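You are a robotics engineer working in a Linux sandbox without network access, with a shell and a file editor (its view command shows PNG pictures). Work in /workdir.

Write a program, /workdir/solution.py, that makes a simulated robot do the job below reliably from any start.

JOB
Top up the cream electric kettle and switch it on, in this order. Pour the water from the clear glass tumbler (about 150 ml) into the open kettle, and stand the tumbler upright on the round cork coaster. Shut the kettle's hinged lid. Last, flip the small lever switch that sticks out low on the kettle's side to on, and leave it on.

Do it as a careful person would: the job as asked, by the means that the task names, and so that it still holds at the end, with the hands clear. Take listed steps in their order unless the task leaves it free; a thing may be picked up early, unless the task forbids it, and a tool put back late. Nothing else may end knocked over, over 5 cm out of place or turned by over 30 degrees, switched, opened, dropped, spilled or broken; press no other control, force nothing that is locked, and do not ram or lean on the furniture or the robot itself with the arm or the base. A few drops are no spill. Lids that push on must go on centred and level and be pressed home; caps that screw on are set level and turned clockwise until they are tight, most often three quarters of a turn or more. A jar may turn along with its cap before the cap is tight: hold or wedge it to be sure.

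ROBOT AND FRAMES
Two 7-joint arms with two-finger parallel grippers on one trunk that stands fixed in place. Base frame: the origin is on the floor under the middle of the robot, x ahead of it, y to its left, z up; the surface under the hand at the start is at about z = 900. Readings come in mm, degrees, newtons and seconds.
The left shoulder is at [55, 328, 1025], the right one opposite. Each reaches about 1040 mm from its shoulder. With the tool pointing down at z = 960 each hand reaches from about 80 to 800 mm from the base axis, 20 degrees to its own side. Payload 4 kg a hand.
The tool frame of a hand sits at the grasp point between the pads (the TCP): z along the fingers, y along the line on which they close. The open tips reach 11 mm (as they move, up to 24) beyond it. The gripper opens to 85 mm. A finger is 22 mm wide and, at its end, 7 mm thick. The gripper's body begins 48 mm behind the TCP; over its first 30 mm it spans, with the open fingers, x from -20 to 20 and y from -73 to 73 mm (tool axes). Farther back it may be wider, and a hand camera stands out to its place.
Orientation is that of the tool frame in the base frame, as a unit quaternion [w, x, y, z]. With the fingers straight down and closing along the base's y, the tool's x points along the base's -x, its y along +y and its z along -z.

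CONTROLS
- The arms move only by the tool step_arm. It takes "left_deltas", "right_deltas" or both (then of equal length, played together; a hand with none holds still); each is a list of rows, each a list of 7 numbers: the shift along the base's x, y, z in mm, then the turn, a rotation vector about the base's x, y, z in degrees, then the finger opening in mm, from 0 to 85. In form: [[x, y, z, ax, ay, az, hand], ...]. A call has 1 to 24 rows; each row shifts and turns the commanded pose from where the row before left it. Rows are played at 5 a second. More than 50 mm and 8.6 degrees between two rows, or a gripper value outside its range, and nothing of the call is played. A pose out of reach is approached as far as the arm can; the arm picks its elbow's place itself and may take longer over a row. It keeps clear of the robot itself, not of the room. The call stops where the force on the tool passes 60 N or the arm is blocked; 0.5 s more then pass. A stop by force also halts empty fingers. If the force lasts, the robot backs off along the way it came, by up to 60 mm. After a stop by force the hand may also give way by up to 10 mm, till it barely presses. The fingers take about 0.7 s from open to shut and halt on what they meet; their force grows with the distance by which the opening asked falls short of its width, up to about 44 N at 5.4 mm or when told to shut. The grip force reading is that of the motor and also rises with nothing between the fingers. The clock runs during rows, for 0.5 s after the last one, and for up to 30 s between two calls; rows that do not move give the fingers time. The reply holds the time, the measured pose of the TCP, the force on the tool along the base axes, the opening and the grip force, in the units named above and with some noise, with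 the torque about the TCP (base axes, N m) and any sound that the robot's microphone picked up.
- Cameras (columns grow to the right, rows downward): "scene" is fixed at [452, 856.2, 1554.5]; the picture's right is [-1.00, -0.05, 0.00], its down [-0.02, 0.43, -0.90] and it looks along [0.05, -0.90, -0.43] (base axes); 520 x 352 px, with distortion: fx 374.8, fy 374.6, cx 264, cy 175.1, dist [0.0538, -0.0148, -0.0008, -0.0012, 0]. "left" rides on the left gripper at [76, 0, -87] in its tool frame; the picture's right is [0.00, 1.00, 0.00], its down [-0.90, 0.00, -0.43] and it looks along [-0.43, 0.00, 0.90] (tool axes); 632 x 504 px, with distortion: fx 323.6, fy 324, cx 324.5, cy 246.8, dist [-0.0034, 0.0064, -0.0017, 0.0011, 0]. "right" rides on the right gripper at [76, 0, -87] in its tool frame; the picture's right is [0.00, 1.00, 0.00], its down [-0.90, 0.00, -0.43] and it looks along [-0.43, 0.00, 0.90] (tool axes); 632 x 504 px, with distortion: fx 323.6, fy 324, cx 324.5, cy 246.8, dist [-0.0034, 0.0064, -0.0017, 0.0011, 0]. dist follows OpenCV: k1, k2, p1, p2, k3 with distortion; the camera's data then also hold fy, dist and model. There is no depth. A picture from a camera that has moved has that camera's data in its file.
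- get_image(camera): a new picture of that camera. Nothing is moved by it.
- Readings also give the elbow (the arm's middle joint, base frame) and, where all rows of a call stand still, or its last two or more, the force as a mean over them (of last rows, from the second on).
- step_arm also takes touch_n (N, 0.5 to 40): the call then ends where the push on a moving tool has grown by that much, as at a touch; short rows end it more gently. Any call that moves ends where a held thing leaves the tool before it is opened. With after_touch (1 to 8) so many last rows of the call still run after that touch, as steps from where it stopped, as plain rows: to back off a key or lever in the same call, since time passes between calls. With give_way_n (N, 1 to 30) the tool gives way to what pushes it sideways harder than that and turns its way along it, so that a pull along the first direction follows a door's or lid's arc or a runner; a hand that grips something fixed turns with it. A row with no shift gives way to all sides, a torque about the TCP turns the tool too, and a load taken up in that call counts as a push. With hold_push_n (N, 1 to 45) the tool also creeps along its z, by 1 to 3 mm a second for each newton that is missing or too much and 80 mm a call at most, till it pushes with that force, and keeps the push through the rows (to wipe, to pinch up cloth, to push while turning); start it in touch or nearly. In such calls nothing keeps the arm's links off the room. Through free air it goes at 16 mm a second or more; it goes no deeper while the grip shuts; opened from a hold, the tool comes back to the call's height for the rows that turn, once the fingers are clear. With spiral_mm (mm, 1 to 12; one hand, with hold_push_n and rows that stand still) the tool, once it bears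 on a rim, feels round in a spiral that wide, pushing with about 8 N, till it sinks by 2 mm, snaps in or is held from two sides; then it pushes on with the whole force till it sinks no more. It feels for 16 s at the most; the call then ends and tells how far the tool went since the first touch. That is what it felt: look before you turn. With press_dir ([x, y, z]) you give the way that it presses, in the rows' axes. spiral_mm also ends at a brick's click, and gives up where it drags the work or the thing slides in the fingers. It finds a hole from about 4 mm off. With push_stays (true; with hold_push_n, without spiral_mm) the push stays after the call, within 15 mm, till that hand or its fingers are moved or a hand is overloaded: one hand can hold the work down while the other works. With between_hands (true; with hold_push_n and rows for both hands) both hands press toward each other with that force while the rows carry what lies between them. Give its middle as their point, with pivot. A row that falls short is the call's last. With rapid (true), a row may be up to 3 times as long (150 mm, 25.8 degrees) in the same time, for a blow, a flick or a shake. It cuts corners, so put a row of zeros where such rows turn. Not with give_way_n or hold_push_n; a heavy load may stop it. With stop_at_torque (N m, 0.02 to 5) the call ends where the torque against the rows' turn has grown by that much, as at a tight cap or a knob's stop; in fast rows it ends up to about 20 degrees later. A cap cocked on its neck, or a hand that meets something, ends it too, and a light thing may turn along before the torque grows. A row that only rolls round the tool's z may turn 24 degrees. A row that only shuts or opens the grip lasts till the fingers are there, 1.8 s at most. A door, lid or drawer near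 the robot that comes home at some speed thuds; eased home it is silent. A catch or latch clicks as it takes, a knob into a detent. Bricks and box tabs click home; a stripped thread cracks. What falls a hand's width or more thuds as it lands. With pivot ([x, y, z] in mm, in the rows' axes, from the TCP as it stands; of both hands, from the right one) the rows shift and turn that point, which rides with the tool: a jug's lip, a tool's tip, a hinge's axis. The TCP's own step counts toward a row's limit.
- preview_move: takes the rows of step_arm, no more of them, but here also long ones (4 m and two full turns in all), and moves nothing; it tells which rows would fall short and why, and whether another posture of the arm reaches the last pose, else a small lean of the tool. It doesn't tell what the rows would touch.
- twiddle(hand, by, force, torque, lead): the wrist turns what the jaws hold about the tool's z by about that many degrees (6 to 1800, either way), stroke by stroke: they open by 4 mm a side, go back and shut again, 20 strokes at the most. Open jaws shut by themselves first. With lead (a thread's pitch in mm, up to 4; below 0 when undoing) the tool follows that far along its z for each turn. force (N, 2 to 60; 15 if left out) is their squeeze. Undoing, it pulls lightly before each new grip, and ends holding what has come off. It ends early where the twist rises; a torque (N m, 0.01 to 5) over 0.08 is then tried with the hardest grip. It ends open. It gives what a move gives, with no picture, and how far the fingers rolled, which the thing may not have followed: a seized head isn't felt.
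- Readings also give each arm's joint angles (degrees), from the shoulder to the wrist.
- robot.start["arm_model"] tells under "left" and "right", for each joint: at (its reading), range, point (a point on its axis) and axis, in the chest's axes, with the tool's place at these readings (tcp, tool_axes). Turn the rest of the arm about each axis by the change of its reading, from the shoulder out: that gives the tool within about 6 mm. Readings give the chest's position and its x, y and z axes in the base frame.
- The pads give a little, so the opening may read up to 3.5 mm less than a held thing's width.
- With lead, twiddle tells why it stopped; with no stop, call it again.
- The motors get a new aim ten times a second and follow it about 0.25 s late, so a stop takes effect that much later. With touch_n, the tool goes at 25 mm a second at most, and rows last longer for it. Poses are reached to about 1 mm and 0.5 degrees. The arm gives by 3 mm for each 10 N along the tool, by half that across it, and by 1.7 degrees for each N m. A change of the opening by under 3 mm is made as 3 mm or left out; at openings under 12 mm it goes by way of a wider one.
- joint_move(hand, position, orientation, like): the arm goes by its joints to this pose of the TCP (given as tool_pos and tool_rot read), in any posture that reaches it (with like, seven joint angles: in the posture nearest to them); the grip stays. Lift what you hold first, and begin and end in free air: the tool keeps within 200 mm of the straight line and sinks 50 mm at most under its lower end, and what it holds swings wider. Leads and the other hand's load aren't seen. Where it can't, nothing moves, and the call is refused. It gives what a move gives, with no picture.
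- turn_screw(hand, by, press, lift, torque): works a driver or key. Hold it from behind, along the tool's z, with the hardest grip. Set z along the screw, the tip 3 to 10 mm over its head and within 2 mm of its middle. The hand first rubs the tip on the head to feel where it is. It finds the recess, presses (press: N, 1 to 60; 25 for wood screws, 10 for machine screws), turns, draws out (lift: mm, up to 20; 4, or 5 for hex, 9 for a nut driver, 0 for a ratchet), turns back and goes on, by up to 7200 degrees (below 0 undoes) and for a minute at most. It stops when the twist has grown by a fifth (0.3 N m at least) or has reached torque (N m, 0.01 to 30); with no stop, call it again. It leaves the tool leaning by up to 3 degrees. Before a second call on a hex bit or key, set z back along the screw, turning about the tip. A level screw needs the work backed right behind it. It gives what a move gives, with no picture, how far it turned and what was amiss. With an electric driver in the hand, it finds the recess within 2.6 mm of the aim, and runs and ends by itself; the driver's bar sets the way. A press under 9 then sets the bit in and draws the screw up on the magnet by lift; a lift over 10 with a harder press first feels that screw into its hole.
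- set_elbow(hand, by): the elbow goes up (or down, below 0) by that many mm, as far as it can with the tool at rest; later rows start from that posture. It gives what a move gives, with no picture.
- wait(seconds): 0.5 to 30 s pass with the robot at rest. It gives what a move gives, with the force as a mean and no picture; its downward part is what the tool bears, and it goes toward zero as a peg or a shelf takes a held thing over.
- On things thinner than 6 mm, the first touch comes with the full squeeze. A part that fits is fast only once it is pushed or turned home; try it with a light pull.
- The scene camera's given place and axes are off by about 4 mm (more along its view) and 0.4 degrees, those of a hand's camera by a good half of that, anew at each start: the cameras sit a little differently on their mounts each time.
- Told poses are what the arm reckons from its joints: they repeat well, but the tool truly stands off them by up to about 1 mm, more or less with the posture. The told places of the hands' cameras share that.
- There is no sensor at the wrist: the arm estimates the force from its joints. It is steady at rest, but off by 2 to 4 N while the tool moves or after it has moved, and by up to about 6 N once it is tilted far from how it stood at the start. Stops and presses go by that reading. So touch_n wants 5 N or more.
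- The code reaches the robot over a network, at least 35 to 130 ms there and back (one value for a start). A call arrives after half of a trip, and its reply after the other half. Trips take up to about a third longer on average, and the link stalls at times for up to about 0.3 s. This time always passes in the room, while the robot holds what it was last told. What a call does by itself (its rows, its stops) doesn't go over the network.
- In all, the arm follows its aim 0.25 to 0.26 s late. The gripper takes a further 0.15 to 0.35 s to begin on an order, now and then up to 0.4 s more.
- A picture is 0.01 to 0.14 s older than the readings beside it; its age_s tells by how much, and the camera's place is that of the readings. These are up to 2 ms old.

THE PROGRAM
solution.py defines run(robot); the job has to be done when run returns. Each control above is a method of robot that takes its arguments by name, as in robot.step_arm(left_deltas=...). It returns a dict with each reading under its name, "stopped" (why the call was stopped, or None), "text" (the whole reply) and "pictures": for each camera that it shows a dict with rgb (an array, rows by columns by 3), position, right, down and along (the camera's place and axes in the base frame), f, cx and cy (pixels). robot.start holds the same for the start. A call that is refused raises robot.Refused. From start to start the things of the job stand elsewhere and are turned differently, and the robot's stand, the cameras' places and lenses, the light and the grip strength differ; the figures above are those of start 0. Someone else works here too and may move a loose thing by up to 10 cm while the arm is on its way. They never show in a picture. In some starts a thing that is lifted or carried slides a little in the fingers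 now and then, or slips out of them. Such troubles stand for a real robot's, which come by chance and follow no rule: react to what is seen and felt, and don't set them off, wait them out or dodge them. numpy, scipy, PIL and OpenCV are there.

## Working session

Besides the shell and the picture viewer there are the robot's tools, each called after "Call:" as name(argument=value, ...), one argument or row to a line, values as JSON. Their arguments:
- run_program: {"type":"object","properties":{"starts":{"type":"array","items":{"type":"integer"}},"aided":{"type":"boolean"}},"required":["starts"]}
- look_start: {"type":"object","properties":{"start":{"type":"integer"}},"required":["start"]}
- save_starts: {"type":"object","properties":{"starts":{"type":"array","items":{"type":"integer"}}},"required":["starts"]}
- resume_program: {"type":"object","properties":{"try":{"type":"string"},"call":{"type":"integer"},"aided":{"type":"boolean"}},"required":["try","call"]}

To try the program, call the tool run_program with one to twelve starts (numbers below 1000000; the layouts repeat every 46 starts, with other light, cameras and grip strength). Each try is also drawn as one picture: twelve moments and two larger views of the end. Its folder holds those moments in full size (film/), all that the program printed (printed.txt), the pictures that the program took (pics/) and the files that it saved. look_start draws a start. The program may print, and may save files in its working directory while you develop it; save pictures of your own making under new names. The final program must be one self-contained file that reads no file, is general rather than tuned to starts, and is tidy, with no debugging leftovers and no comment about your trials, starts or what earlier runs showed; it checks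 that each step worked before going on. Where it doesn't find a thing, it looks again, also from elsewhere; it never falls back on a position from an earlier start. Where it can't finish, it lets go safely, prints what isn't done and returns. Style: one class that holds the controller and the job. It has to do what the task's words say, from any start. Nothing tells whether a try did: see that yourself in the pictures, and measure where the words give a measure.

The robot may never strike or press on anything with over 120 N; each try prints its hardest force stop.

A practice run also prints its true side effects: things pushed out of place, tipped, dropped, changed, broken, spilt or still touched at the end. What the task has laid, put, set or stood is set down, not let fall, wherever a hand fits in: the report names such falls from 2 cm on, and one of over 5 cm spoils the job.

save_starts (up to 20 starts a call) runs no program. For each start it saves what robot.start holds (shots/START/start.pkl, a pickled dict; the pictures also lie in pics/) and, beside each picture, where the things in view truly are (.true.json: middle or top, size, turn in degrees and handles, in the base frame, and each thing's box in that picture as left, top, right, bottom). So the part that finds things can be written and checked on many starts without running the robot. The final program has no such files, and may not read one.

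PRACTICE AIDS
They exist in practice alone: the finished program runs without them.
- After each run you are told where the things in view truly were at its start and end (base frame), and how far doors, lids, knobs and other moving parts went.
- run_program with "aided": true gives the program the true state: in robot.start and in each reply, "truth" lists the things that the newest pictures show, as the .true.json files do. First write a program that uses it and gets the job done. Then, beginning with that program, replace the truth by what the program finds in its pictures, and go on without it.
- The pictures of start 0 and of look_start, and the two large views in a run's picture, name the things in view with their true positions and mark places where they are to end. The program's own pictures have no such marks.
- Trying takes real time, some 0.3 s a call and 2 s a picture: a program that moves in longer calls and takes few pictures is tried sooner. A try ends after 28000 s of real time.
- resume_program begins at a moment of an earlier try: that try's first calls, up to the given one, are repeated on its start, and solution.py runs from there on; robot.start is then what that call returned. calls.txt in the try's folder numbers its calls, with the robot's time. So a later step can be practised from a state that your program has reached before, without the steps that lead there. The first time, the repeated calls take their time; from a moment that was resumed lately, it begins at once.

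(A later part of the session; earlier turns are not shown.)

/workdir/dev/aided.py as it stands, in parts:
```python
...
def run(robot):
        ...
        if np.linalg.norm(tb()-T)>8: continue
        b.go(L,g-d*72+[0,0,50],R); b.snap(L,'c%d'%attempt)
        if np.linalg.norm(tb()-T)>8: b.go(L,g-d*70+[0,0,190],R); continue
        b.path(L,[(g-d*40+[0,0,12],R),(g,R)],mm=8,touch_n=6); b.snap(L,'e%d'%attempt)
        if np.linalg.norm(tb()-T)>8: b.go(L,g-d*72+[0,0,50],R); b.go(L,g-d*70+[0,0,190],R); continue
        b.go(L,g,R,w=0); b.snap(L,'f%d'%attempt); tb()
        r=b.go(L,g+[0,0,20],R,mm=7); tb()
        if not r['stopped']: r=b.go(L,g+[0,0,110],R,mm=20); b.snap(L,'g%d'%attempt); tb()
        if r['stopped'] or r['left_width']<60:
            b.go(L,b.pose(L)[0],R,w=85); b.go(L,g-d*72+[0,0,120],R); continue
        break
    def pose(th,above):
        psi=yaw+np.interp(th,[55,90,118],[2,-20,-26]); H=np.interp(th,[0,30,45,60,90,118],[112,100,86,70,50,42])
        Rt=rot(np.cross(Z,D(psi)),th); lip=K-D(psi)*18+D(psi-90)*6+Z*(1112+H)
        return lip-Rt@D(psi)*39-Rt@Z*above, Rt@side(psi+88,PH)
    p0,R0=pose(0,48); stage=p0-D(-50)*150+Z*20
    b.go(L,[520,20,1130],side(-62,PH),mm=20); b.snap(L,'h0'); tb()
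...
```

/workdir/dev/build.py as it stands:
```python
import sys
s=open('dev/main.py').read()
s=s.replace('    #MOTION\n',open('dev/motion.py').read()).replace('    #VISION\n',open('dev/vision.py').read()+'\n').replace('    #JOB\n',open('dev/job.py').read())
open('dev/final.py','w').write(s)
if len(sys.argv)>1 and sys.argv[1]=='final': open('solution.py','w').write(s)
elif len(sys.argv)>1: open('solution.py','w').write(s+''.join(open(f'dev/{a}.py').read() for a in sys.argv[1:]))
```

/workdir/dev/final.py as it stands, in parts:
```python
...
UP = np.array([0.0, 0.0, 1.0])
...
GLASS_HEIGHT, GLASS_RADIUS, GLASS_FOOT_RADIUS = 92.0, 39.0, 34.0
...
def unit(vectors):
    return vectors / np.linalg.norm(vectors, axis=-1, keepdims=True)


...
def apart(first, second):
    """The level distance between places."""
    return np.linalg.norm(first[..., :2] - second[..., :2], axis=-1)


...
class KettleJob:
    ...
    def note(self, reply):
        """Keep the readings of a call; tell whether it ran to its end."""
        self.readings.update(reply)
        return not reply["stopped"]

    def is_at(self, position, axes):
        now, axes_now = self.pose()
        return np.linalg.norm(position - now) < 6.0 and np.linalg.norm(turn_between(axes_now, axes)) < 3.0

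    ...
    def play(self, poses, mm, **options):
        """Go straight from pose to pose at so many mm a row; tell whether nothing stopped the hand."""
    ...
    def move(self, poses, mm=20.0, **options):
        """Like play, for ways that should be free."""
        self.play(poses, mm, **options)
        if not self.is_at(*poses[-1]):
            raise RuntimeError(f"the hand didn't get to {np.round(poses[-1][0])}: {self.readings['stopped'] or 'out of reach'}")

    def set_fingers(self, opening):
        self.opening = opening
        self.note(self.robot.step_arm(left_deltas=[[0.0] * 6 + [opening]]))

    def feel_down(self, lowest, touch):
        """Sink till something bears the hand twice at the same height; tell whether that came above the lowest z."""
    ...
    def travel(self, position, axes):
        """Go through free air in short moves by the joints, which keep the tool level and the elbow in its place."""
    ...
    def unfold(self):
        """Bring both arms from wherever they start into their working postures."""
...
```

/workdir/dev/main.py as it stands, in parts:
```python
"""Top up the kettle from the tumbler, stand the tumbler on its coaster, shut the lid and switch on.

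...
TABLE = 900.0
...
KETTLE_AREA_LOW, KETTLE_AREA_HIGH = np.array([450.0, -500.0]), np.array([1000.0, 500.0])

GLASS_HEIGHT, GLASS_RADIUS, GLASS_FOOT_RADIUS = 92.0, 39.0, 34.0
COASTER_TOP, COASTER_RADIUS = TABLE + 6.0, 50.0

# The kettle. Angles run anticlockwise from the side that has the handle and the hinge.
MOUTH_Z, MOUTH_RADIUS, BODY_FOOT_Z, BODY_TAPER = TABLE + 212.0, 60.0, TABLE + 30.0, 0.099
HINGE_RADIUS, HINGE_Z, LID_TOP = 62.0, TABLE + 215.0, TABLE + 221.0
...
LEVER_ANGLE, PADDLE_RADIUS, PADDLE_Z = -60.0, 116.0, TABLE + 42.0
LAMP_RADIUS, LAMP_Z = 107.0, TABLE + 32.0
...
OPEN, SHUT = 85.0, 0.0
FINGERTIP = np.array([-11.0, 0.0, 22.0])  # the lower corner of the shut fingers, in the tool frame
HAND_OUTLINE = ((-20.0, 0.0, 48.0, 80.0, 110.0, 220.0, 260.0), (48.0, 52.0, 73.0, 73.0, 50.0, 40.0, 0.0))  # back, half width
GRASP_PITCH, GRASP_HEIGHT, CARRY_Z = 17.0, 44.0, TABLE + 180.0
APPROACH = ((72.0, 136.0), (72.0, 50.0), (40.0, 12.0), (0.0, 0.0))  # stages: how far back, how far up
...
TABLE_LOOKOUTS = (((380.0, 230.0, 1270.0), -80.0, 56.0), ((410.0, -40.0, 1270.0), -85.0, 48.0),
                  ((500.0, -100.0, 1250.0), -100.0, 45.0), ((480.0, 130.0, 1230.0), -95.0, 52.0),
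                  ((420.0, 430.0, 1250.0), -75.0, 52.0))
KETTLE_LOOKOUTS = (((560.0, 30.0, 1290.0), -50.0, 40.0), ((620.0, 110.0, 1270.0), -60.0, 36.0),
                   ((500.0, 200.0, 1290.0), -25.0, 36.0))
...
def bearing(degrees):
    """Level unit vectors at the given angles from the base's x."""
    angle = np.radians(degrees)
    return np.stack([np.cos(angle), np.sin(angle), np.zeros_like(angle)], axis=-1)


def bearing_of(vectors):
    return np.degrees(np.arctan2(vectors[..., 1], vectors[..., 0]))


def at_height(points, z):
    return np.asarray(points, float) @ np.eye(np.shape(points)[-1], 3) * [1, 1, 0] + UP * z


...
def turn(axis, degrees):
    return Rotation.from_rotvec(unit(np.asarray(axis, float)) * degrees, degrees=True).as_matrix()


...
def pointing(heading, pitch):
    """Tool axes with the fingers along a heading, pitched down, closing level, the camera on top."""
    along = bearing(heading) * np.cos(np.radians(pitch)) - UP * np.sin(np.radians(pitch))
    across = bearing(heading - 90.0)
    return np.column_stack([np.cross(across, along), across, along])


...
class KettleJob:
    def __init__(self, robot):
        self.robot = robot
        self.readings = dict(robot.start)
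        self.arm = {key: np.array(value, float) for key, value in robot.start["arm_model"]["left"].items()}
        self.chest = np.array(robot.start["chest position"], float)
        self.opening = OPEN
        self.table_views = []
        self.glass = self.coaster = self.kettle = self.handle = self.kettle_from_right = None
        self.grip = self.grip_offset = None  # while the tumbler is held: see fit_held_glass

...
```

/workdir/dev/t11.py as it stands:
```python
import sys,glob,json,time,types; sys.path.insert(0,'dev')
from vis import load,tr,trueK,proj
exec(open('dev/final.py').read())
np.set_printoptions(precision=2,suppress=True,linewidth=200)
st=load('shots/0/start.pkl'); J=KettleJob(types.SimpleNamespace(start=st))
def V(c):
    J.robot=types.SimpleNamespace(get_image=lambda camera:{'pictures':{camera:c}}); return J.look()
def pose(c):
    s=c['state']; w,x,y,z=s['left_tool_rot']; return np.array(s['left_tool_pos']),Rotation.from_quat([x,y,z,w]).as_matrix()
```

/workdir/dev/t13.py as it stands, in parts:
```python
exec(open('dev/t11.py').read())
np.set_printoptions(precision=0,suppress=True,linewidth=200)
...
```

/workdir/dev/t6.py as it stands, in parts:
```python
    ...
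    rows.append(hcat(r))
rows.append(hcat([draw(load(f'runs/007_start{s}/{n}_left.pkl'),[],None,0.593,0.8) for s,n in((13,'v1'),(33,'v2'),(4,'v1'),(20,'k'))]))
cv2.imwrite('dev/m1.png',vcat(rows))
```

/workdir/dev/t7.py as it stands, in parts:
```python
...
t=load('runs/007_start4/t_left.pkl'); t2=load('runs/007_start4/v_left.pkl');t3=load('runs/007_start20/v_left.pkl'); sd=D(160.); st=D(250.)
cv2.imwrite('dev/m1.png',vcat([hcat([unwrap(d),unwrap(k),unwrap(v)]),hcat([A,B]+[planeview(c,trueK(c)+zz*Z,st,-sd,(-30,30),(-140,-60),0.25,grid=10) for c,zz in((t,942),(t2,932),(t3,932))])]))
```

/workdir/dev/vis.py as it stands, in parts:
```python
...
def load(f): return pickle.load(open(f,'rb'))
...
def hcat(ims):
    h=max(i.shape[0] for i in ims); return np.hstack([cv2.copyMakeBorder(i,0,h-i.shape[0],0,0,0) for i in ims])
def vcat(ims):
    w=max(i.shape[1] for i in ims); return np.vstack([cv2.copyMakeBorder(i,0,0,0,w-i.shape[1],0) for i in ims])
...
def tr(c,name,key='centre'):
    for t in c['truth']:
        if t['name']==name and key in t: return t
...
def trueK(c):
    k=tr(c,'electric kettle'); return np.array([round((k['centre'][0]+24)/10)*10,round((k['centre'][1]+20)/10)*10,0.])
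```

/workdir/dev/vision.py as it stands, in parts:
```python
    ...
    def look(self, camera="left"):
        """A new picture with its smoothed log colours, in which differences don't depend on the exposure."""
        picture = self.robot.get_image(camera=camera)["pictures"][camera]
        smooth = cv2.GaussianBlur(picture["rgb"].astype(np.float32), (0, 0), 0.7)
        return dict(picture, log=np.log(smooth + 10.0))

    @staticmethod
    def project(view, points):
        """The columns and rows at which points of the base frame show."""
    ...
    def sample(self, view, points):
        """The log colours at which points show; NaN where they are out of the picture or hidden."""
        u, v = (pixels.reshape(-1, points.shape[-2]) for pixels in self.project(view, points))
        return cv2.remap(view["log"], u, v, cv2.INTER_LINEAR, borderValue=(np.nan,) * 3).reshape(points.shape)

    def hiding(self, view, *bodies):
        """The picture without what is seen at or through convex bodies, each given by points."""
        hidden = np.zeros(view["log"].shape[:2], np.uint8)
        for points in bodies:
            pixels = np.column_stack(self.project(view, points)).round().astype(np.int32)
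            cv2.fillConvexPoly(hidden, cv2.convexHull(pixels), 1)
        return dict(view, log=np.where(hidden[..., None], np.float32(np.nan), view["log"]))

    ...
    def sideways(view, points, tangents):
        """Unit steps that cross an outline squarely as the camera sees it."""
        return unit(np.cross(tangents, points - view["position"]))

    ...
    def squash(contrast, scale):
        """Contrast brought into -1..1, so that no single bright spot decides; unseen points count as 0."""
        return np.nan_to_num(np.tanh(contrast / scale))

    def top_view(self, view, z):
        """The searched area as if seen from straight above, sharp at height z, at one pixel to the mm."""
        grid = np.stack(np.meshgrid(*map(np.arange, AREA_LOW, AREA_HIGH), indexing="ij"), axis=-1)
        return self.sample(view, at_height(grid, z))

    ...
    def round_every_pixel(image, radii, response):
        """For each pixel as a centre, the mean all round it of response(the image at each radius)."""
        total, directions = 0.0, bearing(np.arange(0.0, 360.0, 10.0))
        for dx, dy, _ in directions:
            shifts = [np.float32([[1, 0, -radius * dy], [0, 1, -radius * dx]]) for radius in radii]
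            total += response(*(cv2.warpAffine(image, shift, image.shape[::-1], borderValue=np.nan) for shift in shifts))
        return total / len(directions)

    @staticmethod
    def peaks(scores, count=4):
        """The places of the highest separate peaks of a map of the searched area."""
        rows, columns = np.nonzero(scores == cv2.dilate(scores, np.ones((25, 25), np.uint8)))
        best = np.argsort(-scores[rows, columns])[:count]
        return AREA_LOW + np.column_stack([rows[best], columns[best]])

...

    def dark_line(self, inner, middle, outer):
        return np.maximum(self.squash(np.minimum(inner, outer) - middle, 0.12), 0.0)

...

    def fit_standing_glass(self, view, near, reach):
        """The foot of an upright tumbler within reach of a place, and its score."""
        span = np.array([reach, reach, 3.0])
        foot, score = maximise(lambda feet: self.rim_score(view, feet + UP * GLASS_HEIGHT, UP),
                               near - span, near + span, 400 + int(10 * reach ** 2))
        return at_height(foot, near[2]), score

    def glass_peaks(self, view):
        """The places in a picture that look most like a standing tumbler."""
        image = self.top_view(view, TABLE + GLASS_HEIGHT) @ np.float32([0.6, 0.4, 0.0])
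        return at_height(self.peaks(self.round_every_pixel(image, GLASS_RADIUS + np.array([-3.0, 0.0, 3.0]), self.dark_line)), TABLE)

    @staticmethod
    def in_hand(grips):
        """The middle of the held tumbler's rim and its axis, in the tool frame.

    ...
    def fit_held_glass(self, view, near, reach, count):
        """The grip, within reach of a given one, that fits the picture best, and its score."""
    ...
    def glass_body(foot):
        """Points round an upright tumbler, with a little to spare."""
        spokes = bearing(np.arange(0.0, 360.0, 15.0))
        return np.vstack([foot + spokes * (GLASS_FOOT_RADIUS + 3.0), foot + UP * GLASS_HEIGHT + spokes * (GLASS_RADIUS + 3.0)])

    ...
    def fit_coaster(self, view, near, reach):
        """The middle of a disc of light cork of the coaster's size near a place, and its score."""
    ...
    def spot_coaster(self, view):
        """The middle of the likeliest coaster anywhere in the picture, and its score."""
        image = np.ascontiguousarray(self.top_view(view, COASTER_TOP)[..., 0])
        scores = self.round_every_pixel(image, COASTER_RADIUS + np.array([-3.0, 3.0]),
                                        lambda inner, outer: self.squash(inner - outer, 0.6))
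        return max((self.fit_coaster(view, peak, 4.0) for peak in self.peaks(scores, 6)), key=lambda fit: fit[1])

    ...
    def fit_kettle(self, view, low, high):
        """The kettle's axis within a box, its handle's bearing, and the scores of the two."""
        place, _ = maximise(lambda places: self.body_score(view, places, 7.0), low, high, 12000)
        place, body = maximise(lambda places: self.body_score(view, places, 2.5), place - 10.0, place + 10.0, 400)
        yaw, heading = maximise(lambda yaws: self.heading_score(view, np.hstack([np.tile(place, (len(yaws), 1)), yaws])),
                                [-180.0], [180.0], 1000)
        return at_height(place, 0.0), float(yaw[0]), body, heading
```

```bash
cd /workdir; cat > dev/t14.py <<'E'
exec(open('dev/t11.py').read())
from vis import hcat,vcat
rows=[]
for s,n,g in ((7,'p118',[50,2,1,2]),(7,'p35',[50,2,1,2]),(7,'h',[50,2,1,2]),(7,'f0',[50,2,1,2]),(7,'j',[50,2,1,2]),(7,'l0',[50,2,1,2]),(4,'p118',[48,3,-1,2]),(4,'p35',[48,3,-1,2]),(4,'h',[48,3,-1,2]),(4,'m0',[48,3,-1,2])):
    c=load(f'runs/007_start{s}/{n}_left.pkl'); v=V(c); J.readings.update(c['state']); p,R=pose(c)
    if n=='p118': G,sc=J.fit_held_glass(v,np.array(g,float),np.array([2,2,2,2.]),2000)
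    rim,ax=J.in_hand(G); rim=p+R@rim; ax=R@ax; e1=unit(np.cross(ax,v['right'])); a=np.radians(np.arange(0,360,.3))[:,None]
    sp=np.cos(a)*e1+np.sin(a)*np.cross(ax,e1); P=rim+39*sp; n_=J.sideways(v,P,np.cross(ax,sp))
    im=np.exp(J.sample(v,P+np.arange(-6,6,.15)[:,None,None]*n_))-10
    im=(255*(np.nan_to_num(im).clip(0,255)/255)**.7).astype(np.uint8)[:,:,::-1].copy(); im[40,::10]=(0,0,255); im[-2:]=255; cv2.putText(im,f'{s} {n}',(2,12),0,.45,(0,255,255)); rows.append(im)
cv2.imwrite('dev/m1.png',vcat(rows))
E
python3 dev/t14.py
```

```text
(no output)
```

View /workdir/dev/m1.png

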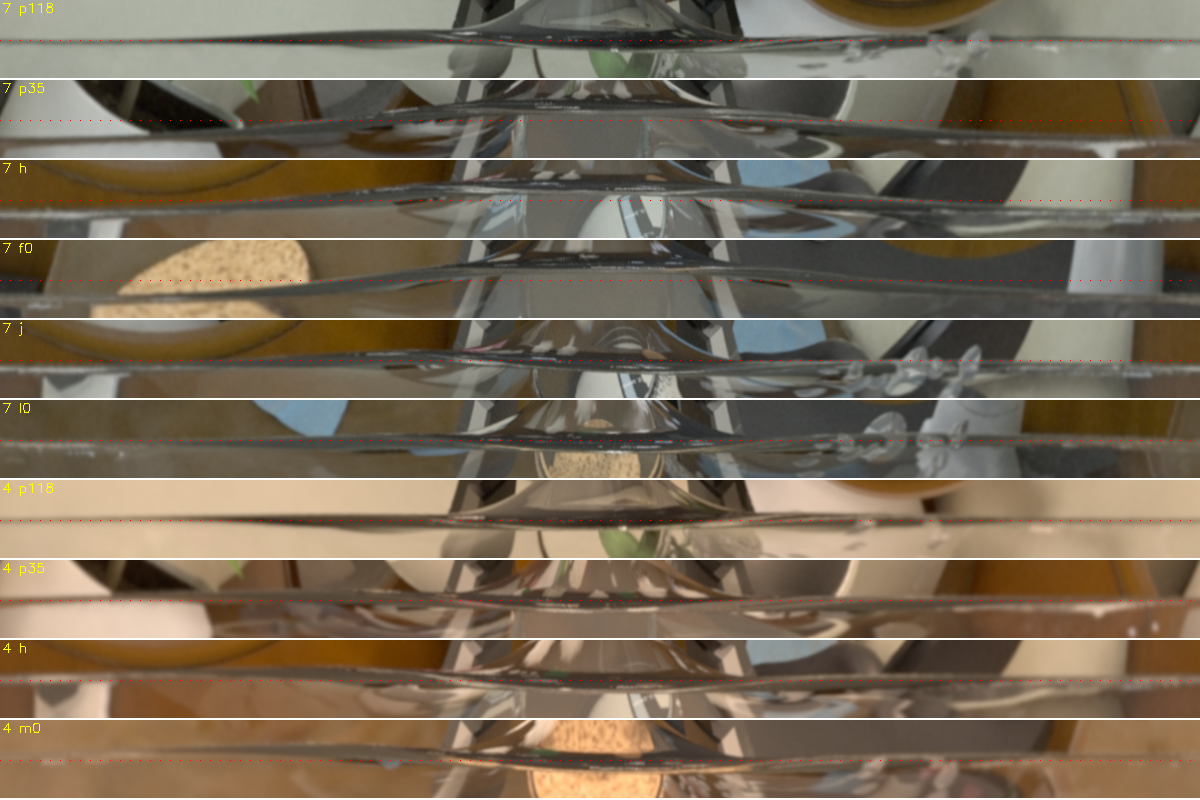

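```bash
cd /workdir; cat > dev/t15.py <<'E'
exec(open('dev/t11.py').read())
np.set_printoptions(precision=0,suppress=True,linewidth=200)
def mk(mode,hw0,hwd,scale):
  def rim_score(view, centres, axes):
    self=J
    first = unit(np.cross(axes, view["right"]))
    angles = np.radians(np.arange(0.0, 360.0, 7.5))[:, None]
    spokes = np.cos(angles) * first[..., None, :] + np.sin(angles) * np.cross(axes, first)[..., None, :]
    points = centres[:, None] + GLASS_RADIUS * spokes
    half_width = hw0 + np.linalg.norm(centres[0] - view["position"]) / hwd
    step = half_width * self.sideways(view, points, np.cross(axes[..., None, :], spokes))
    a,m,b = [self.sample(view, points + side * step) for side in (-1, 0, 1)]
    W={'A':[[.6,.4,0]],'B':[[.6,.4,0],[1,0,-1]],'C':[[1,0,0],[0,0,-1]],'D':[[1,0,0],[1,0,-1],[0,0,-.6]],'E':[[1.3,.2,-.6]]}[mode]; W=np.float32(W).T
    d=(np.minimum(a@W,b@W)-m@W).max(-1)
    return np.maximum(self.squash(d,scale),0).mean(1)
  return rim_score
data=[]
for s in (33,7,4,20,26,13):
    for n in ('v1','v2','b0','c0','e0','n'):
        c=load(f'runs/007_start{s}/{n}_left.pkl'); v=V(c); T=np.array(tr(c,'tumbler')['centre'])-46*UP; u,w=J.project(v,T[None]+92*UP)
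        if s==13 and n not in('v1','v2'): continue
        if 30<u<600 and 30<w<480 and tr(c,'tumbler')['tilt']<3: data.append((s,n,v,T,[p for p in J.glass_peaks(v) if apart(p,T)>25]))
for mode,hw0,hwd,scale in (('A',1.7,300,.12),('B',1.7,300,.12),('C',1.7,300,.12),('D',1.7,300,.12),('E',1.7,300,.12),('B',1.2,250,.12),('B',1.7,300,.07),('B',1.7,300,.2)):
    J.rim_score=mk(mode,hw0,hwd,scale); R={}
    for s,n,v,T,F in data:
        p,sc=J.fit_standing_glass(v,T,6.); f=max(J.fit_standing_glass(v,q,4.)[1] for q in F[:3])
        R.setdefault(n[0],[]).append((sc,f,apart(p,T)))
    print(mode,hw0,hwd,scale,' | '.join(f'{k} true {np.min(r,0)[0]:.2f}/{np.mean(r,0)[0]:.2f} false {np.max(r,0)[1]:.2f}/{np.mean(r,0)[1]:.2f} e{np.max(r,0)[2]:.1f}' for k,r in R.items() if k in'vben'))
    out=[]
    for s,n in ((7,'h'),(7,'p35'),(7,'j'),(4,'h'),(4,'p35'),(20,'h'),(26,'j'),(33,'l0')):
        c=load(f'runs/007_start{s}/{n}_left.pkl'); v=V(c); J.readings.update(c['state'])
        g,sc=J.fit_held_glass(v,np.array([46,0,0,0.]),np.array([10,12,3,12.]),6000); g2,s2=J.fit_held_glass(v,np.array([16,0,0,0.]),np.array([14,12,3,12.]),4000)
        out.append(f'{g} {sc:.2f}/{s2:.2f}')
    print('     ',' '.join(out))
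E
time python3 dev/t15.py
```

```text
A 1.7 300 0.12 v true 0.30/0.48 false 0.44/0.34 e4.6 | b true 0.41/0.54 false 0.31/0.27 e3.5 | e true 0.51/0.61 false 0.31/0.21 e2.8 | n true 0.45/0.54 false 0.30/0.26 e4.4
      [48.  3.  1.  5.] 0.56/0.54 [45.  3.  1.  4.] 0.45/0.34 [49.  3.  1.  3.] 0.56/0.35 [48.  5. -2.  4.] 0.55/0.38 [46.  4. -1.  3.] 0.46/0.32 [49.  5.  1.  8.] 0.54/0.56 [51.  5. -1.  1.] 0.56/0.27 [44.  4. -1.  5.] 0.55/0.30
B 1.7 300 0.12 v true 0.34/0.54 false 0.51/0.39 e3.7 | b true 0.49/0.67 false 0.37/0.30 e3.0 | e true 0.58/0.73 false 0.37/0.26 e3.7 | n true 0.50/0.67 false 0.35/0.29 e4.4
      [48.  0.  0.  2.] 0.78/0.58 [46.  3.  1.  3.] 0.69/0.34 [48.  3.  0.  2.] 0.77/0.37 [48.  3. -2.  2.] 0.76/0.59 [48.  2. -1.  2.] 0.69/0.38 [49. -0.  1.  3.] 0.76/0.59 [53. -2.  0. -3.] 0.76/0.37 [44.  2. -2.  2.] 0.70/0.35
C 1.7 300 0.12 v true 0.37/0.58 false 0.61/0.43 e3.3 | b true 0.60/0.73 false 0.34/0.31 e2.9 | e true 0.69/0.79 false 0.47/0.34 e4.3 | n true 0.65/0.73 false 0.45/0.33 e2.1
      [46.  3. -1.  3.] 0.83/0.74 [47. -0.  1.  1.] 0.81/0.46 [47.  4.  0.  3.] 0.81/0.52 [49.  1. -1.  1.] 0.79/0.68 [46.  5. -1.  4.] 0.73/0.50 [46.  3. -1.  5.] 0.78/0.69 [53.  0. -0. -1.] 0.79/0.43 [44.  3. -2.  2.] 0.85/0.40
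D 1.7 300 0.12 v true 0.38/0.59 false 0.54/0.42 e3.3 | b true 0.57/0.72 false 0.35/0.31 e2.9 | e true 0.71/0.80 false 0.48/0.32 e3.3 | n true 0.66/0.75 false 0.40/0.32 e1.9
      [48.  1.  1.  3.] 0.86/0.70 [48. -1.  1.  1.] 0.83/0.45 [47.  4.  0.  3.] 0.84/0.51 [47.  4. -2.  2.] 0.80/0.67 [49.  1. -2.  0.] 0.74/0.48 [49. -0.  1.  3.] 0.86/0.66 [52.  1. -0. -1.] 0.83/0.43 [44.  2. -2.  2.] 0.85/0.38
E 1.7 300 0.12 v true 0.32/0.59 false 0.63/0.40 e5.2 | b true 0.56/0.67 false 0.26/0.23 e3.1 | e true 0.56/0.70 false 0.34/0.23 e4.5 | n true 0.50/0.60 false 0.40/0.27 e4.7
      [47.  0.  0.  2.] 0.68/0.43 [48.  0.  1.  2.] 0.72/0.36 [50. -3.  2. -3.] 0.70/0.31 [51. -1.  1. -1.] 0.62/0.33 [47.  4. -1.  3.] 0.66/0.32 [49. -1.  1.  1.] 0.69/0.53 [51.  3. -1. -1.] 0.62/0.33 [45.  2. -1.  2.] 0.64/0.31
B 1.2 250 0.12 v true 0.32/0.52 false 0.50/0.38 e3.6 | b true 0.45/0.63 false 0.35/0.29 e3.0 | e true 0.62/0.71 false 0.36/0.24 e3.6 | n true 0.51/0.63 false 0.33/0.27 e4.5
      [48.  0.  1.  2.] 0.78/0.52 [47.  1.  1.  2.] 0.65/0.31 [48.  3.  0.  2.] 0.77/0.33 [48.  3. -2.  2.] 0.72/0.52 [48.  3. -1.  1.] 0.70/0.37 [49. -2.  1.  1.] 0.78/0.54 [53. -2.  0. -3.] 0.75/0.33 [45.  0. -1.  1.] 0.67/0.32
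B 1.7 300 0.07 v true 0.40/0.64 false 0.61/0.45 e3.8 | b true 0.57/0.76 false 0.51/0.36 e3.0 | e true 0.62/0.79 false 0.44/0.33 e4.2 | n true 0.59/0.77 false 0.43/0.36 e4.3
      [48.  1.  1.  3.] 0.82/0.69 [46.  3.  1.  3.] 0.74/0.39 [48.  3.  0.  2.] 0.80/0.44 [46.  5. -1.  4.] 0.81/0.71 [46.  5. -1.  4.] 0.76/0.46 [49. -1.  0.  1.] 0.85/0.68 [53. -2.  0. -3.] 0.83/0.40 [45.  2. -2.  1.] 0.78/0.42
B 1.7 300 0.2 v true 0.23/0.41 false 0.41/0.32 e4.5 | b true 0.41/0.54 false 0.26/0.23 e3.1 | e true 0.53/0.65 false 0.33/0.21 e4.1 | n true 0.39/0.54 false 0.29/0.23 e4.4
      [48.  0.  0.  2.] 0.71/0.43 [46.  3.  1.  4.] 0.63/0.29 [48.  3.  0.  2.] 0.71/0.33 [48.  3. -2.  2.] 0.69/0.45 [48.  2. -1.  1.] 0.63/0.33 [49. -1.  0.  1.] 0.73/0.49 [51.  3. -1. -0.] 0.70/0.31 [46. -0. -1.  0.] 0.61/0.29
real	1m34.368s
user	1m39.354s
sys	0m3.211s
```

```bash
cd /workdir; python3 - <<'E'
v=open('dev/vision.py').read()
a=v.index('    def dark_line'); b=v.index('    def fit_standing_glass')
v=v[:a]+'''    def rim_line(self, inner, middle, outer):
        """How much a strip stands out from both sides as the tumbler's rim does: darker, or greyer than the wood."""
        inner, middle, outer = ((red, red - blue, -0.6 * blue) for red, _, blue in np.moveaxis([inner, middle, outer], -1, 1))
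        depth = np.max(np.minimum(inner, outer) - middle, axis=0)
        return np.maximum(self.squash(depth, 0.12), 0.0)

    def rim_score(self, view, centres, axes):
        """How well circles of the tumbler's size, given by centre and axis, lie on its rim in the picture."""
        first = unit(np.cross(axes, view["right"]))
        angles = np.radians(np.arange(0.0, 360.0, 7.5))[:, None]
        spokes = np.cos(angles) * first[..., None, :] + np.sin(angles) * np.cross(axes, first)[..., None, :]
        points = centres[:, None] + GLASS_RADIUS * spokes
        half_width = 1.7 + np.linalg.norm(centres[0] - view["position"]) / 300.0
        step = half_width * self.sideways(view, points, np.cross(axes[..., None, :], spokes))
        return self.rim_line(*(self.sample(view, points + side * step) for side in (-1, 0, 1))).mean(axis=1)

'''+v[b:]
a=v.index('    def glass_peaks'); b=v.index('    @staticmethod\n    def in_hand')
v=v[:a]+'''    def glass_peaks(self, view):
        """The places in a picture that look most like a standing tumbler; cups and the like are pale inside."""
        image = self.top_view(view, TABLE + GLASS_HEIGHT)
        rims = self.round_every_pixel(image, GLASS_RADIUS + np.array([-3.0, 0.0, 3.0]), self.rim_line)
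        pale = cv2.blur((image[..., 0] > np.nanmedian(image[..., 0]) + 0.7).astype(np.float32), (55, 55))
        return at_height(self.peaks(rims * (1.0 - 0.7 * pale), 3), TABLE)

'''+v[b:]
v=v.replace("""cv2.warpAffine(image, shift, image.shape[::-1], borderValue=np.nan) for shift in shifts))""","""cv2.warpAffine(image, shift, image.shape[1::-1], borderValue=(np.nan,) * 3) for shift in shifts))""")
v=v.replace("def peaks(scores, count=4)","def peaks(scores, count)")
v+='''
    def lamp_is_lit(self, view):
        """Whether a small bright dot shows on the dark paddle of the switch."""
        steps = np.arange(-8.0, 8.5, 1.0)
        centres = self.by_kettle(LEVER_ANGLE, LAMP_RADIUS, LAMP_Z) + at_height(np.dstack(np.meshgrid(steps, steps)), 0.0)
        spokes = bearing(np.arange(0.0, 360.0, 45.0))
        dot, ring = (self.sample(view, centres[..., None, :] + radius * spokes)[..., 2] for radius in (1.5, 6.5))
        return bool(np.any(dot.min(axis=-1) - ring.max(axis=-1) > 0.35))
'''
open('dev/vision.py','w').write(v)
E
cat > dev/job.py <<'E'
    # ---------------------------------------------------------------- finding things

    def look_from(self, lookout):
        position, heading, pitch = lookout
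        self.travel(position, pointing(heading, pitch))
        return self.look()

    def survey(self):
        """Look the table over and find all that the job needs."""
        self.unfold()
        for lookout in TABLE_LOOKOUTS[:2]:
            self.table_views.append(self.without_fingers(self.look_from(lookout)))
        self.find_coaster(self.table_views)
        self.table_views.append(self.without_fingers(self.find_kettle()))
        self.find_glass(self.table_views)

    def find_kettle(self):
        """Find where the kettle stands and how it is turned; give the picture that showed it."""
        for lookout in KETTLE_LOOKOUTS:
            view = self.look_from(lookout)
            place, handle, body_score, handle_score = self.fit_kettle(view, KETTLE_AREA_LOW, KETTLE_AREA_HIGH)
            if body_score > 0.45 and handle_score > 0.3:
                self.kettle, self.handle = place, handle
                self.kettle_from_right = self.fit_kettle(self.look("right"), place[:2] - 12.0, place[:2] + 12.0)
                return view
        raise RuntimeError("the kettle isn't found")

    def kettle_has_moved(self):
        """Whether the right camera now sees the kettle somewhere else; if so, its place is brought up to date."""
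        before, _, score_before, _ = self.kettle_from_right
        now = place, _, score, _ = self.fit_kettle(self.look("right"), before[:2] - 120.0, before[:2] + 120.0)
        if apart(place, before) < 10.0 or score < 0.8 * score_before:
            return False
        self.kettle, self.kettle_from_right = self.kettle + place - before, now
        return True

    def find_coaster(self, views):
        """Find the coaster in the given pictures, or else from the lookouts."""
        middle, score = max(map(self.spot_coaster, views), key=lambda fit: fit[1])
        for lookout in TABLE_LOOKOUTS:
            if score < 0.55:
                middle, score = self.spot_coaster(self.look_from(lookout))
        if score < 0.55:
            raise RuntimeError("the coaster isn't found")
        self.coaster = middle

    def find_glass(self, views, ruled_out=()):
        """Take the likeliest place of the tumbler in the given pictures, with more from the lookouts while in doubt."""
        views, lookouts = list(views), list(TABLE_LOOKOUTS)
        places = [place for view in views for place in self.glass_peaks(view)]
        while True:
            rated = [self.rate_glass(views, place) for place in places
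                     if apart(place, self.kettle) > 170.0 and all(apart(place, wrong) > 15.0 for wrong in ruled_out)]
            foot, evidence = max(rated, key=lambda rating: rating[1], default=(None, 0.0))
            if evidence > 0.3 or not lookouts:
                break
            views.append(self.look_from(lookouts.pop(0)))
            places.extend(self.glass_peaks(views[-1]))
        if evidence < 0.1:
            raise RuntimeError("the tumbler isn't found standing on the table")
        self.glass = foot

    def rate_glass(self, views, place):
        """The best foot of a tumbler near a place, and how much the pictures together speak for it."""
        fits = [self.fit_standing_glass(view, self.floor_at(place), 6.0) for view in views]
        return max(fits, key=lambda fit: fit[1])[0], sum(max(score - 0.3, 0.0) for _, score in fits)

    def floor_at(self, place):
        return at_height(place, COASTER_TOP if apart(place, self.coaster) < COASTER_RADIUS else TABLE)

    def by_kettle(self, angle, radius, z):
        return at_height(self.kettle + radius * bearing(self.handle + angle), z)

    # ---------------------------------------------------------------- choosing the way to a place

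    def easy_heading(self, place):
        """The heading in which the hand lies best at a place: the nearer the shoulder, the more to the right."""
        reach = at_height(place - self.shoulder, 0.0)
        offset = np.interp(np.linalg.norm(reach), [200.0, 400.0, 600.0, 750.0], [80.0, 53.0, 30.0, 16.0])
        return float(bearing_of(reach) - offset)

    def cluttered(self, points):
        """Where something other than the brown table showed in every survey picture that has the point in it."""
        rises = [self.sample(view, points)[..., 2] - np.nanmedian(self.top_view(view, TABLE)[..., 2])
                 for view in self.table_views]
        return (np.fmin.reduce(rises) > 0.7) & (apart(points, self.coaster) > COASTER_RADIUS + 25.0)

    def clear_heading(self, place):
        """The heading, near the easy one, in which the hand keeps best clear of what stands round a place."""
        easy = self.easy_heading(place)
        headings = easy + np.arange(-15.0, 66.0, 2.5)
        back, aside = (grid.ravel() for grid in np.meshgrid(np.arange(-20.0, 260.0, 5.0), np.arange(-100.0, 101.0, 5.0)))
        depth = np.clip((np.interp(back, *HAND_OUTLINE) + 25.0 - np.abs(aside)) / 25.0, 0.0, 1.5)
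        points = at_height(place, TABLE + 50.0) - back[:, None] * bearing(headings)[:, None] \
            + aside[:, None] * bearing(headings + 90.0)[:, None]
        cramped = apart(place - WRIST_BACK * bearing(headings), self.shoulder) < 300.0
        costs = self.cluttered(points) @ depth ** 2 + 0.15 * np.abs(headings - easy) + 1000.0 * cramped
        return float(headings[np.argmin(costs)])

    def turn_over(self, place, heading):
        """Where a heading is far from the easy one, pass over the place in the easy one; the wrist turns freely there."""
        easy = self.easy_heading(place)
        if abs(heading - easy) > 15.0:
            self.travel(at_height(place, CARRY_Z), pointing(easy, GRASP_PITCH))

    # ---------------------------------------------------------------- handling the tumbler

    def is_holding(self):
        return self.opening == SHUT and 62.0 < self.readings["left_width"] < 82.0

    def pick_up(self):
        """Take the tumbler and lift it to carrying height, seeking it anew whenever it isn't where it was."""
        missed = []
        for _ in range(6):
            if self.close_in() and self.take_hold():
                return
            missed.append(self.glass)
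            self.find_glass([self.look()], [place for place in missed if sum(apart(place, np.array(missed)) < 15.0) > 1])
        raise RuntimeError("the tumbler can't be picked up")

    def close_in(self):
        """Bring the open fingers round the tumbler, looking at each stage; back away if it isn't there."""
        heading = self.clear_heading(self.glass)
        axes = pointing(heading, GRASP_PITCH)
        self.turn_over(self.glass, heading)
        for stage, (back, up) in enumerate(APPROACH):
            pose = self.glass + (GRASP_HEIGHT + up) * UP - back * bearing(heading), axes
            if stage == 0:
                self.travel(*pose)
            elif not self.play([pose], 20.0 if stage == 1 else 8.0, **({"touch_n": 9.0} if stage > 1 else {})):
                break
            foot, score = self.fit_standing_glass(self.look(), self.glass, 14.0 if stage == 0 else 7.0)
            if score < 0.5 or not self.is_at(*pose):
                break
            self.glass = foot
        else:
            return True
        self.back_away(APPROACH[:stage])
        return False

    def back_away(self, stages=APPROACH[:-1]):
        """Leave the tumbler's place the way the hand came."""
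        position, axes = self.pose()
        ahead = unit(at_height(axes[:, 2], 0.0))
        back_now, up_now = APPROACH[len(stages)]
        if stages:
            self.move([(position + (back_now - back) * ahead + (up - up_now) * UP, axes) for back, up in stages[::-1]], 15.0)

    def take_hold(self):
        """Shut the fingers, note how the tumbler sits in them and lift it; let go again if it doesn't come along."""
        self.set_fingers(SHUT)
        position, axes = self.pose()
        heading = float(bearing_of(axes[:, 2]))
        if self.is_holding():
            ahead = (self.glass - position) @ bearing(heading)
            self.grip = np.array([self.glass[2] + GLASS_HEIGHT - position[2], ahead, 0.0, 0.0])
            self.grip_seen, _ = self.fit_held_glass(self.look(), self.grip, np.array([6.0, 5.0, 4.0, 3.0]), 3000)
            self.grip_width = self.readings["left_width"]
            lifted = self.play([(position + 20.0 * UP, axes)], 7.0) and self.play([(at_height(position, CARRY_Z), axes)], 20.0)
            if lifted and self.is_holding():
                self.turn_over(position, heading)
                return True
        self.let_go()
        return False

    def check_grip(self):
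        """Make sure that the tumbler is still held and see if it has slid, which its taper shows in the width."""
        if not self.is_holding():
            raise RuntimeError("the tumbler has slipped out of the fingers")
        view = self.look()
        _, unmoved_score = self.fit_held_glass(view, self.grip_seen, np.array([1.5, 1.5, 1.0, 1.5]), 200)
        slide = np.array([(self.grip_width - self.readings["left_width"]) / WIDTH_PER_MM, 0.0, 0.0, 0.0])
        seen, score = self.fit_held_glass(view, self.grip_seen + slide, np.array([12.0, 14.0, 2.0, 16.0]), 12000)
        if score > max(unmoved_score + 0.12, 0.5):
            self.grip, self.grip_seen, self.grip_width = self.grip + seen - self.grip_seen, seen, self.readings["left_width"]

    def holding_pose(self, rim, axes):
        """The hand's pose that brings the middle of the tumbler's rim to a point."""
        return rim - axes @ self.in_hand(self.grip)[0], axes

    def standing_pose(self, foot, heading):
        """The hand's pose that holds the tumbler upright with its foot at a point."""
        return self.holding_pose(foot + GLASS_HEIGHT * UP, pointing(heading, max(GRASP_PITCH + self.grip[3], 10.0)))

    def set_down(self, place, heading):
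        """Lower the tumbler from just over a place till it stands, and let go of it."""
        self.check_grip()
        self.move([self.standing_pose(place + 18.0 * UP, heading)], 10.0)
        if not self.feel_down(self.standing_pose(place, heading)[0][2] - 14.0, 6.0):
            raise RuntimeError("the tumbler finds nothing to stand on")
        self.glass = place
        self.let_go()

    def let_go(self):
        self.set_fingers(OPEN)
        self.grip = None
        self.back_away()

    def put_back(self):
        """Stand the tumbler where it was taken from."""
        heading = self.clear_heading(self.glass)
        self.turn_over(self.glass, heading)
        self.travel(at_height(self.glass, CARRY_Z), pointing(heading, GRASP_PITCH))
        self.set_down(self.glass, heading)

    def with_tumbler(self, attempt):
        """Make attempts with the tumbler in hand till one works, taking it up again whenever it has left the hand."""
        for _ in range(4):
            if not self.is_holding():
                self.pick_up()
            try:
                if attempt():
                    return
            except RuntimeError:
                if self.grip is None or self.is_holding():
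                    raise
                self.grip = None
                self.leave_kettle()
                self.set_fingers(OPEN)
                self.find_glass([self.look()])
        raise RuntimeError("it didn't work at several attempts")

    # ---------------------------------------------------------------- pouring

    def pouring_pose(self, tilt):
        """The hand's pose with the tumbler tipped toward the hinge and its lip over the kettle's mouth.

        The lip sinks as the tumbler's foot rises, and the hand veers to keep its camera clear of the open lid.
        """
        toward = self.handle + np.interp(tilt, [55.0, 90.0, 118.0], [2.0, -20.0, -26.0])
        height = np.interp(tilt, [0.0, 30.0, 45.0, 60.0, 90.0, 118.0], [112.0, 100.0, 86.0, 70.0, 50.0, 42.0])
        lip = at_height(self.kettle, MOUTH_Z + height) - 18.0 * bearing(toward) + 6.0 * bearing(toward - 90.0)
        tipped = turn(bearing(toward + 90.0), tilt)
        return self.holding_pose(lip - GLASS_RADIUS * tipped @ bearing(toward), tipped @ pointing(toward + 88.0, GRASP_PITCH))

    def leave_kettle(self):
        """Where the hand is by the kettle, draw it back to where there is room, level again."""
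        position, axes = self.pose()
        if apart(position, self.kettle) < 250.0:
            level = pointing(self.handle + 90.0, GRASP_PITCH)
            self.move([(position + 25.0 * UP - 150.0 * bearing(self.handle + 90.0), axes)], 25.0)
            self.move([(self.pose()[0], level)])
            self.travel(self.by_kettle(-76.0, 320.0, TABLE + 230.0), level)

    def pour(self):
        """Empty the held tumbler into the kettle; tell whether it came to that."""
        level = pointing(self.handle + 90.0, GRASP_PITCH)
        self.travel(self.by_kettle(-76.0, 320.0, TABLE + 230.0), level)
        self.check_grip()
        self.travel(self.pouring_pose(0.0)[0] + 20.0 * UP - 150.0 * bearing(self.handle + 90.0), level)
        self.check_grip()
        if not 14.0 < self.grip[0] < 66.0 or abs(self.grip[1]) > 13.0 or abs(self.grip[3]) > 15.0:
            self.leave_kettle()
            self.put_back()
            return False
        self.kettle_has_moved()
        self.move([self.pouring_pose(0.0)])
        if self.kettle_has_moved():
            self.move([self.pouring_pose(0.0)])
        for tilts in (np.arange(5.0, 41.0, 5.0), np.arange(42.0, 81.0, 2.0), np.arange(83.0, 119.0, 2.9)):
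            self.check_grip()
            self.move([self.pouring_pose(tilts[0])], 8.0)
            self.move([self.pouring_pose(tilt) for tilt in tilts[1:]], 30.0)
        self.note(self.robot.wait(seconds=2.0))
        self.check_grip()
        self.move([self.pouring_pose(tilt) for tilt in np.arange(112.0, -1.0, -7.0)], 30.0)
        self.leave_kettle()
        return True

    # ---------------------------------------------------------------- the coaster

    def stand_on_coaster(self):
        """Set the held tumbler on the coaster; tell whether it is then seen to stand there."""
        easy = self.easy_heading(self.coaster)
        self.travel(at_height(self.coaster, CARRY_Z + 30.0) - 110.0 * bearing(easy), pointing(easy, 47.0))
        self.check_grip()
        view = self.look()
        middle, score = self.fit_coaster(view, self.coaster, 25.0)
        if score < 0.5:
            self.find_coaster([view])
            return False
        self.coaster = middle
        heading = self.clear_heading(middle)
        self.turn_over(middle, heading)
        self.travel(at_height(middle, CARRY_Z), pointing(heading, GRASP_PITCH))
        self.check_grip()
        self.move([self.standing_pose(middle + 40.0 * UP, heading)])
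        self.set_down(middle, heading)
        return self.glass_is_on_coaster()

    def glass_is_on_coaster(self):
        view = self.look()
        self.glass, glass_score = self.fit_standing_glass(view, self.glass, 14.0)
        if glass_score < 0.5:
            self.find_glass([view])
            view = self.look()
        view = self.hiding(view, self.glass_body(self.glass))
        self.coaster, coaster_score = self.fit_coaster(view, self.coaster, 25.0)
        if coaster_score < 0.4:
            self.find_coaster([view])
        self.glass = self.floor_at(self.glass)
        return apart(self.glass, self.coaster) < COASTER_RADIUS - GLASS_FOOT_RADIUS - 2.0

    # ---------------------------------------------------------------- lid and switch

    def shut_lid(self):
        """Tip the lid over with the shut fingers, follow it down and press it home; its height tells that it is shut."""
        for _ in range(3):
            self.find_kettle()
            self.set_fingers(SHUT)
            axes = pointing(self.handle + 95.0, 32.0)
            hinge = self.by_kettle(0.0, HINGE_RADIUS, HINGE_Z) + 28.0 * bearing(self.handle - 90.0) - 20.0 * axes[:, 2]
            arc = [(hinge - 92.0 * turn(bearing(self.handle + 90.0), angle) @ bearing(self.handle), axes)
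                   for angle in (110.0, *np.arange(107.0, 69.0, -2.5), *np.arange(60.0, 14.0, -9.0))]
            self.travel(arc[0][0] - 70.0 * axes[:, 2], axes)
            self.move(arc[:1], 25.0)
            shut_z = LID_TOP - (axes @ FINGERTIP)[2]
            is_shut = (self.play(arc[1:], 20.0, touch_n=18.0) and self.feel_down(shut_z - 10.0, 8.0)
                       and self.pose()[0][2] < shut_z + 4.0)
            self.move([(self.pose()[0] + 50.0 * UP - 50.0 * axes[:, 2], axes)], 25.0)
            if is_shut:
                return
        raise RuntimeError("the lid doesn't shut")

    def switch_on(self):
        """Press the lever's paddle down with the shut fingers till its lamp is lit."""
        for depth in (8.0, 11.0, 14.0):
            self.find_kettle()
            axes = pointing(self.handle + 98.0, 40.0)
            touch = self.by_kettle(LEVER_ANGLE, PADDLE_RADIUS, PADDLE_Z) - axes @ FINGERTIP
            ready = touch + 30.0 * UP - 90.0 * axes[:, 2]
            self.travel(at_height(ready, CARRY_Z + 40.0), axes)
            self.move([(ready, axes), (touch + 10.0 * UP, axes)])
            self.play([(touch - depth * UP, axes)], 2.0, touch_n=13.0)
            self.move([(touch + 20.0 * UP, axes), (ready, axes)])
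            is_on = self.lamp_is_lit(self.look())
            self.move([(at_height(ready, CARRY_Z + 40.0), axes)], 30.0)
            if is_on:
                return
        raise RuntimeError("the kettle's lamp stays dark")

    # ---------------------------------------------------------------- the job

    def withdraw(self):
        """Stand down a tumbler that is still held, and take the hand up and away from everything."""
        if self.is_holding():
            self.leave_kettle()
            self.put_back()
        position, axes = self.pose()
        if position[2] < CARRY_Z:
            self.move([(at_height(position, CARRY_Z) - 30.0 * unit(at_height(axes[:, 2], 0.0)), axes)])
        position, heading, pitch = KETTLE_LOOKOUTS[0]
        self.travel(position, pointing(heading, pitch))

    def run(self):
        steps = [("pour the water into the kettle", lambda: self.with_tumbler(self.pour)),
                 ("stand the tumbler on the coaster", lambda: self.with_tumbler(self.stand_on_coaster)),
                 ("shut the lid", self.shut_lid),
                 ("switch the kettle on", self.switch_on)]
        try:
            self.survey()
            while steps:
                steps[0][1]()
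                print("Done:", steps.pop(0)[0])
        except (RuntimeError, self.robot.Refused) as trouble:
            print(f"Stopped, as {trouble}. Not done:", "; ".join(name for name, _ in steps))
        try:
            self.withdraw()
        except (RuntimeError, self.robot.Refused) as trouble:
            print(f"The hand isn't withdrawn, as {trouble}.")
E
python3 - <<'E'
s=open('/workdir/dev/main.py').read()
s=s.replace("""        self.opening = OPEN
""","""        self.shoulder = self.chest + self.arm["point"][1]
        self.opening = OPEN
""").replace("self.grip = self.grip_offset = None  # while the tumbler is held: see fit_held_glass","self.grip = self.grip_seen = self.grip_width = None  # while the tumbler is held: as it is, as seen, as felt")
s=s.replace("GLASS_FOOT_RADIUS = 92.0, 39.0, 34.0\n","GLASS_FOOT_RADIUS = 92.0, 39.0, 34.0\nWIDTH_PER_MM = 2.0 * (GLASS_RADIUS - GLASS_FOOT_RADIUS) / GLASS_HEIGHT\n")
s=s.replace("GRASP_PITCH, GRASP_HEIGHT,","WRIST_BACK = 355.0  # how far the wrist comes to lie behind a place that the hand approaches\nGRASP_PITCH, GRASP_HEIGHT,")
open('/workdir/dev/main.py','w').write(s)
v=open('/workdir/dev/vision.py').read()
v=v.replace('''    @staticmethod
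    def sideways''','''    def without_fingers(self, view):
        """The picture without the hand's own open fingers and body."""
        position, axes = self.pose()
        finger = np.array([[x, y, z] for x in (-14.0, 14.0) for y, z in ((40.0, 13.0), (54.0, 13.0), (80.0, -45.0), (25.0, -45.0))])
        palm = np.array([[x, y, -45.0] for x in (-40.0, 24.0) for y in (-80.0, 80.0)])
        return self.hiding(view, *(position + body @ axes.T for body in (finger, finger * [1.0, -1.0, 1.0], palm)))

    @staticmethod
    def sideways''')
open('/workdir/dev/vision.py','w').write(v)
E
python3 dev/build.py; cat > dev/t16.py <<'E'
exec(open('dev/t11.py').read())
from vis import hcat,vcat
np.set_printoptions(precision=0,suppress=True,linewidth=200)
ims=[]
for s in (13,33,7,4,20,26):
    J.table_views=[]
    for n in ('v1','v2','k'):
        c=load(f'runs/007_start{s}/{n}_left.pkl'); J.readings.update(c['state']); J.table_views.append(J.without_fingers(V(c)))
    J.kettle=trueK(c); J.handle=-140.; t0=time.time(); J.find_coaster(J.table_views[:2]); T=np.array(tr(c,'tumbler')['centre'])
    r=sorted([(round(J.rate_glass(J.table_views,p)[1],2),int(apart(p,T))) for v in J.table_views for p in J.glass_peaks(v)],reverse=True)
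    J.find_glass(J.table_views)
    lamp=[J.lamp_is_lit(V(load(f'runs/007_start{s}/{n}_left.pkl'))) for n in 'tv']
    print(s,J.coaster,J.glass-T,r,'head',J.easy_heading(J.glass)//1,J.clear_heading(J.glass)//1,J.easy_heading(J.coaster)//1,J.clear_heading(J.coaster)//1,lamp,round(time.time()-t0))
    grid=np.stack(np.meshgrid(np.arange(160,760.),np.arange(-540,540.),indexing='ij'),-1); m=J.cluttered(at_height(grid,950))
    im=(np.exp(np.nan_to_num(np.fmin.reduce([J.top_view(v,950) for v in J.table_views]),nan=2.3))-10).clip(0,255).astype(np.uint8)[:,:,::-1].copy(); im[m,2]=255; im[m,1]//=2
    ims.append(cv2.resize(im[::-1,::-1],None,fx=.55,fy=.55))
cv2.imwrite('dev/m1.png',vcat([hcat(ims[:2]),hcat(ims[2:4]),hcat(ims[4:])]))
E
python3 dev/t16.py
```

```text
13 [298.  83. 906.] [  0.  -1. -46.] [(0.95, 2), (0.95, 1), (0.94, 1), (0.1, 156), (0.04, 75), (0.0, 378), (0.0, 316), (0.0, 116), (0.0, 53)] head -66.0 -14.0 -106.0 -99.0 [False, False] 20
33 [403. -98. 906.] [  0.   1. -46.] [(0.71, 3), (0.71, 2), (0.6, 377), (0.05, 614), (0.05, 217), (0.0, 596), (0.0, 355), (0.0, 329), (0.0, 22)] head -77.0 -19.0 -87.0 -102.0 [False, True] 18Traceback (most recent call last):
  File "<string>", line 181, in swing
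AttributeError: 'types.SimpleNamespace' object has no attribute 'joint_move'

During handling of the above exception, another exception occurred:

Traceback (most recent call last):
  File "/workdir/dev/t16.py", line 11, in <module>
    J.find_glass(J.table_views)
    ~~~~~~~~~~~~^^^^^^^^^^^^^^^
  File "<string>", line 488, in find_glass
  File "<string>", line 436, in look_from
  File "<string>", line 193, in travel
  File "<string>", line 183, in swing
AttributeError: 'types.SimpleNamespace' object has no attribute 'Refused'
```

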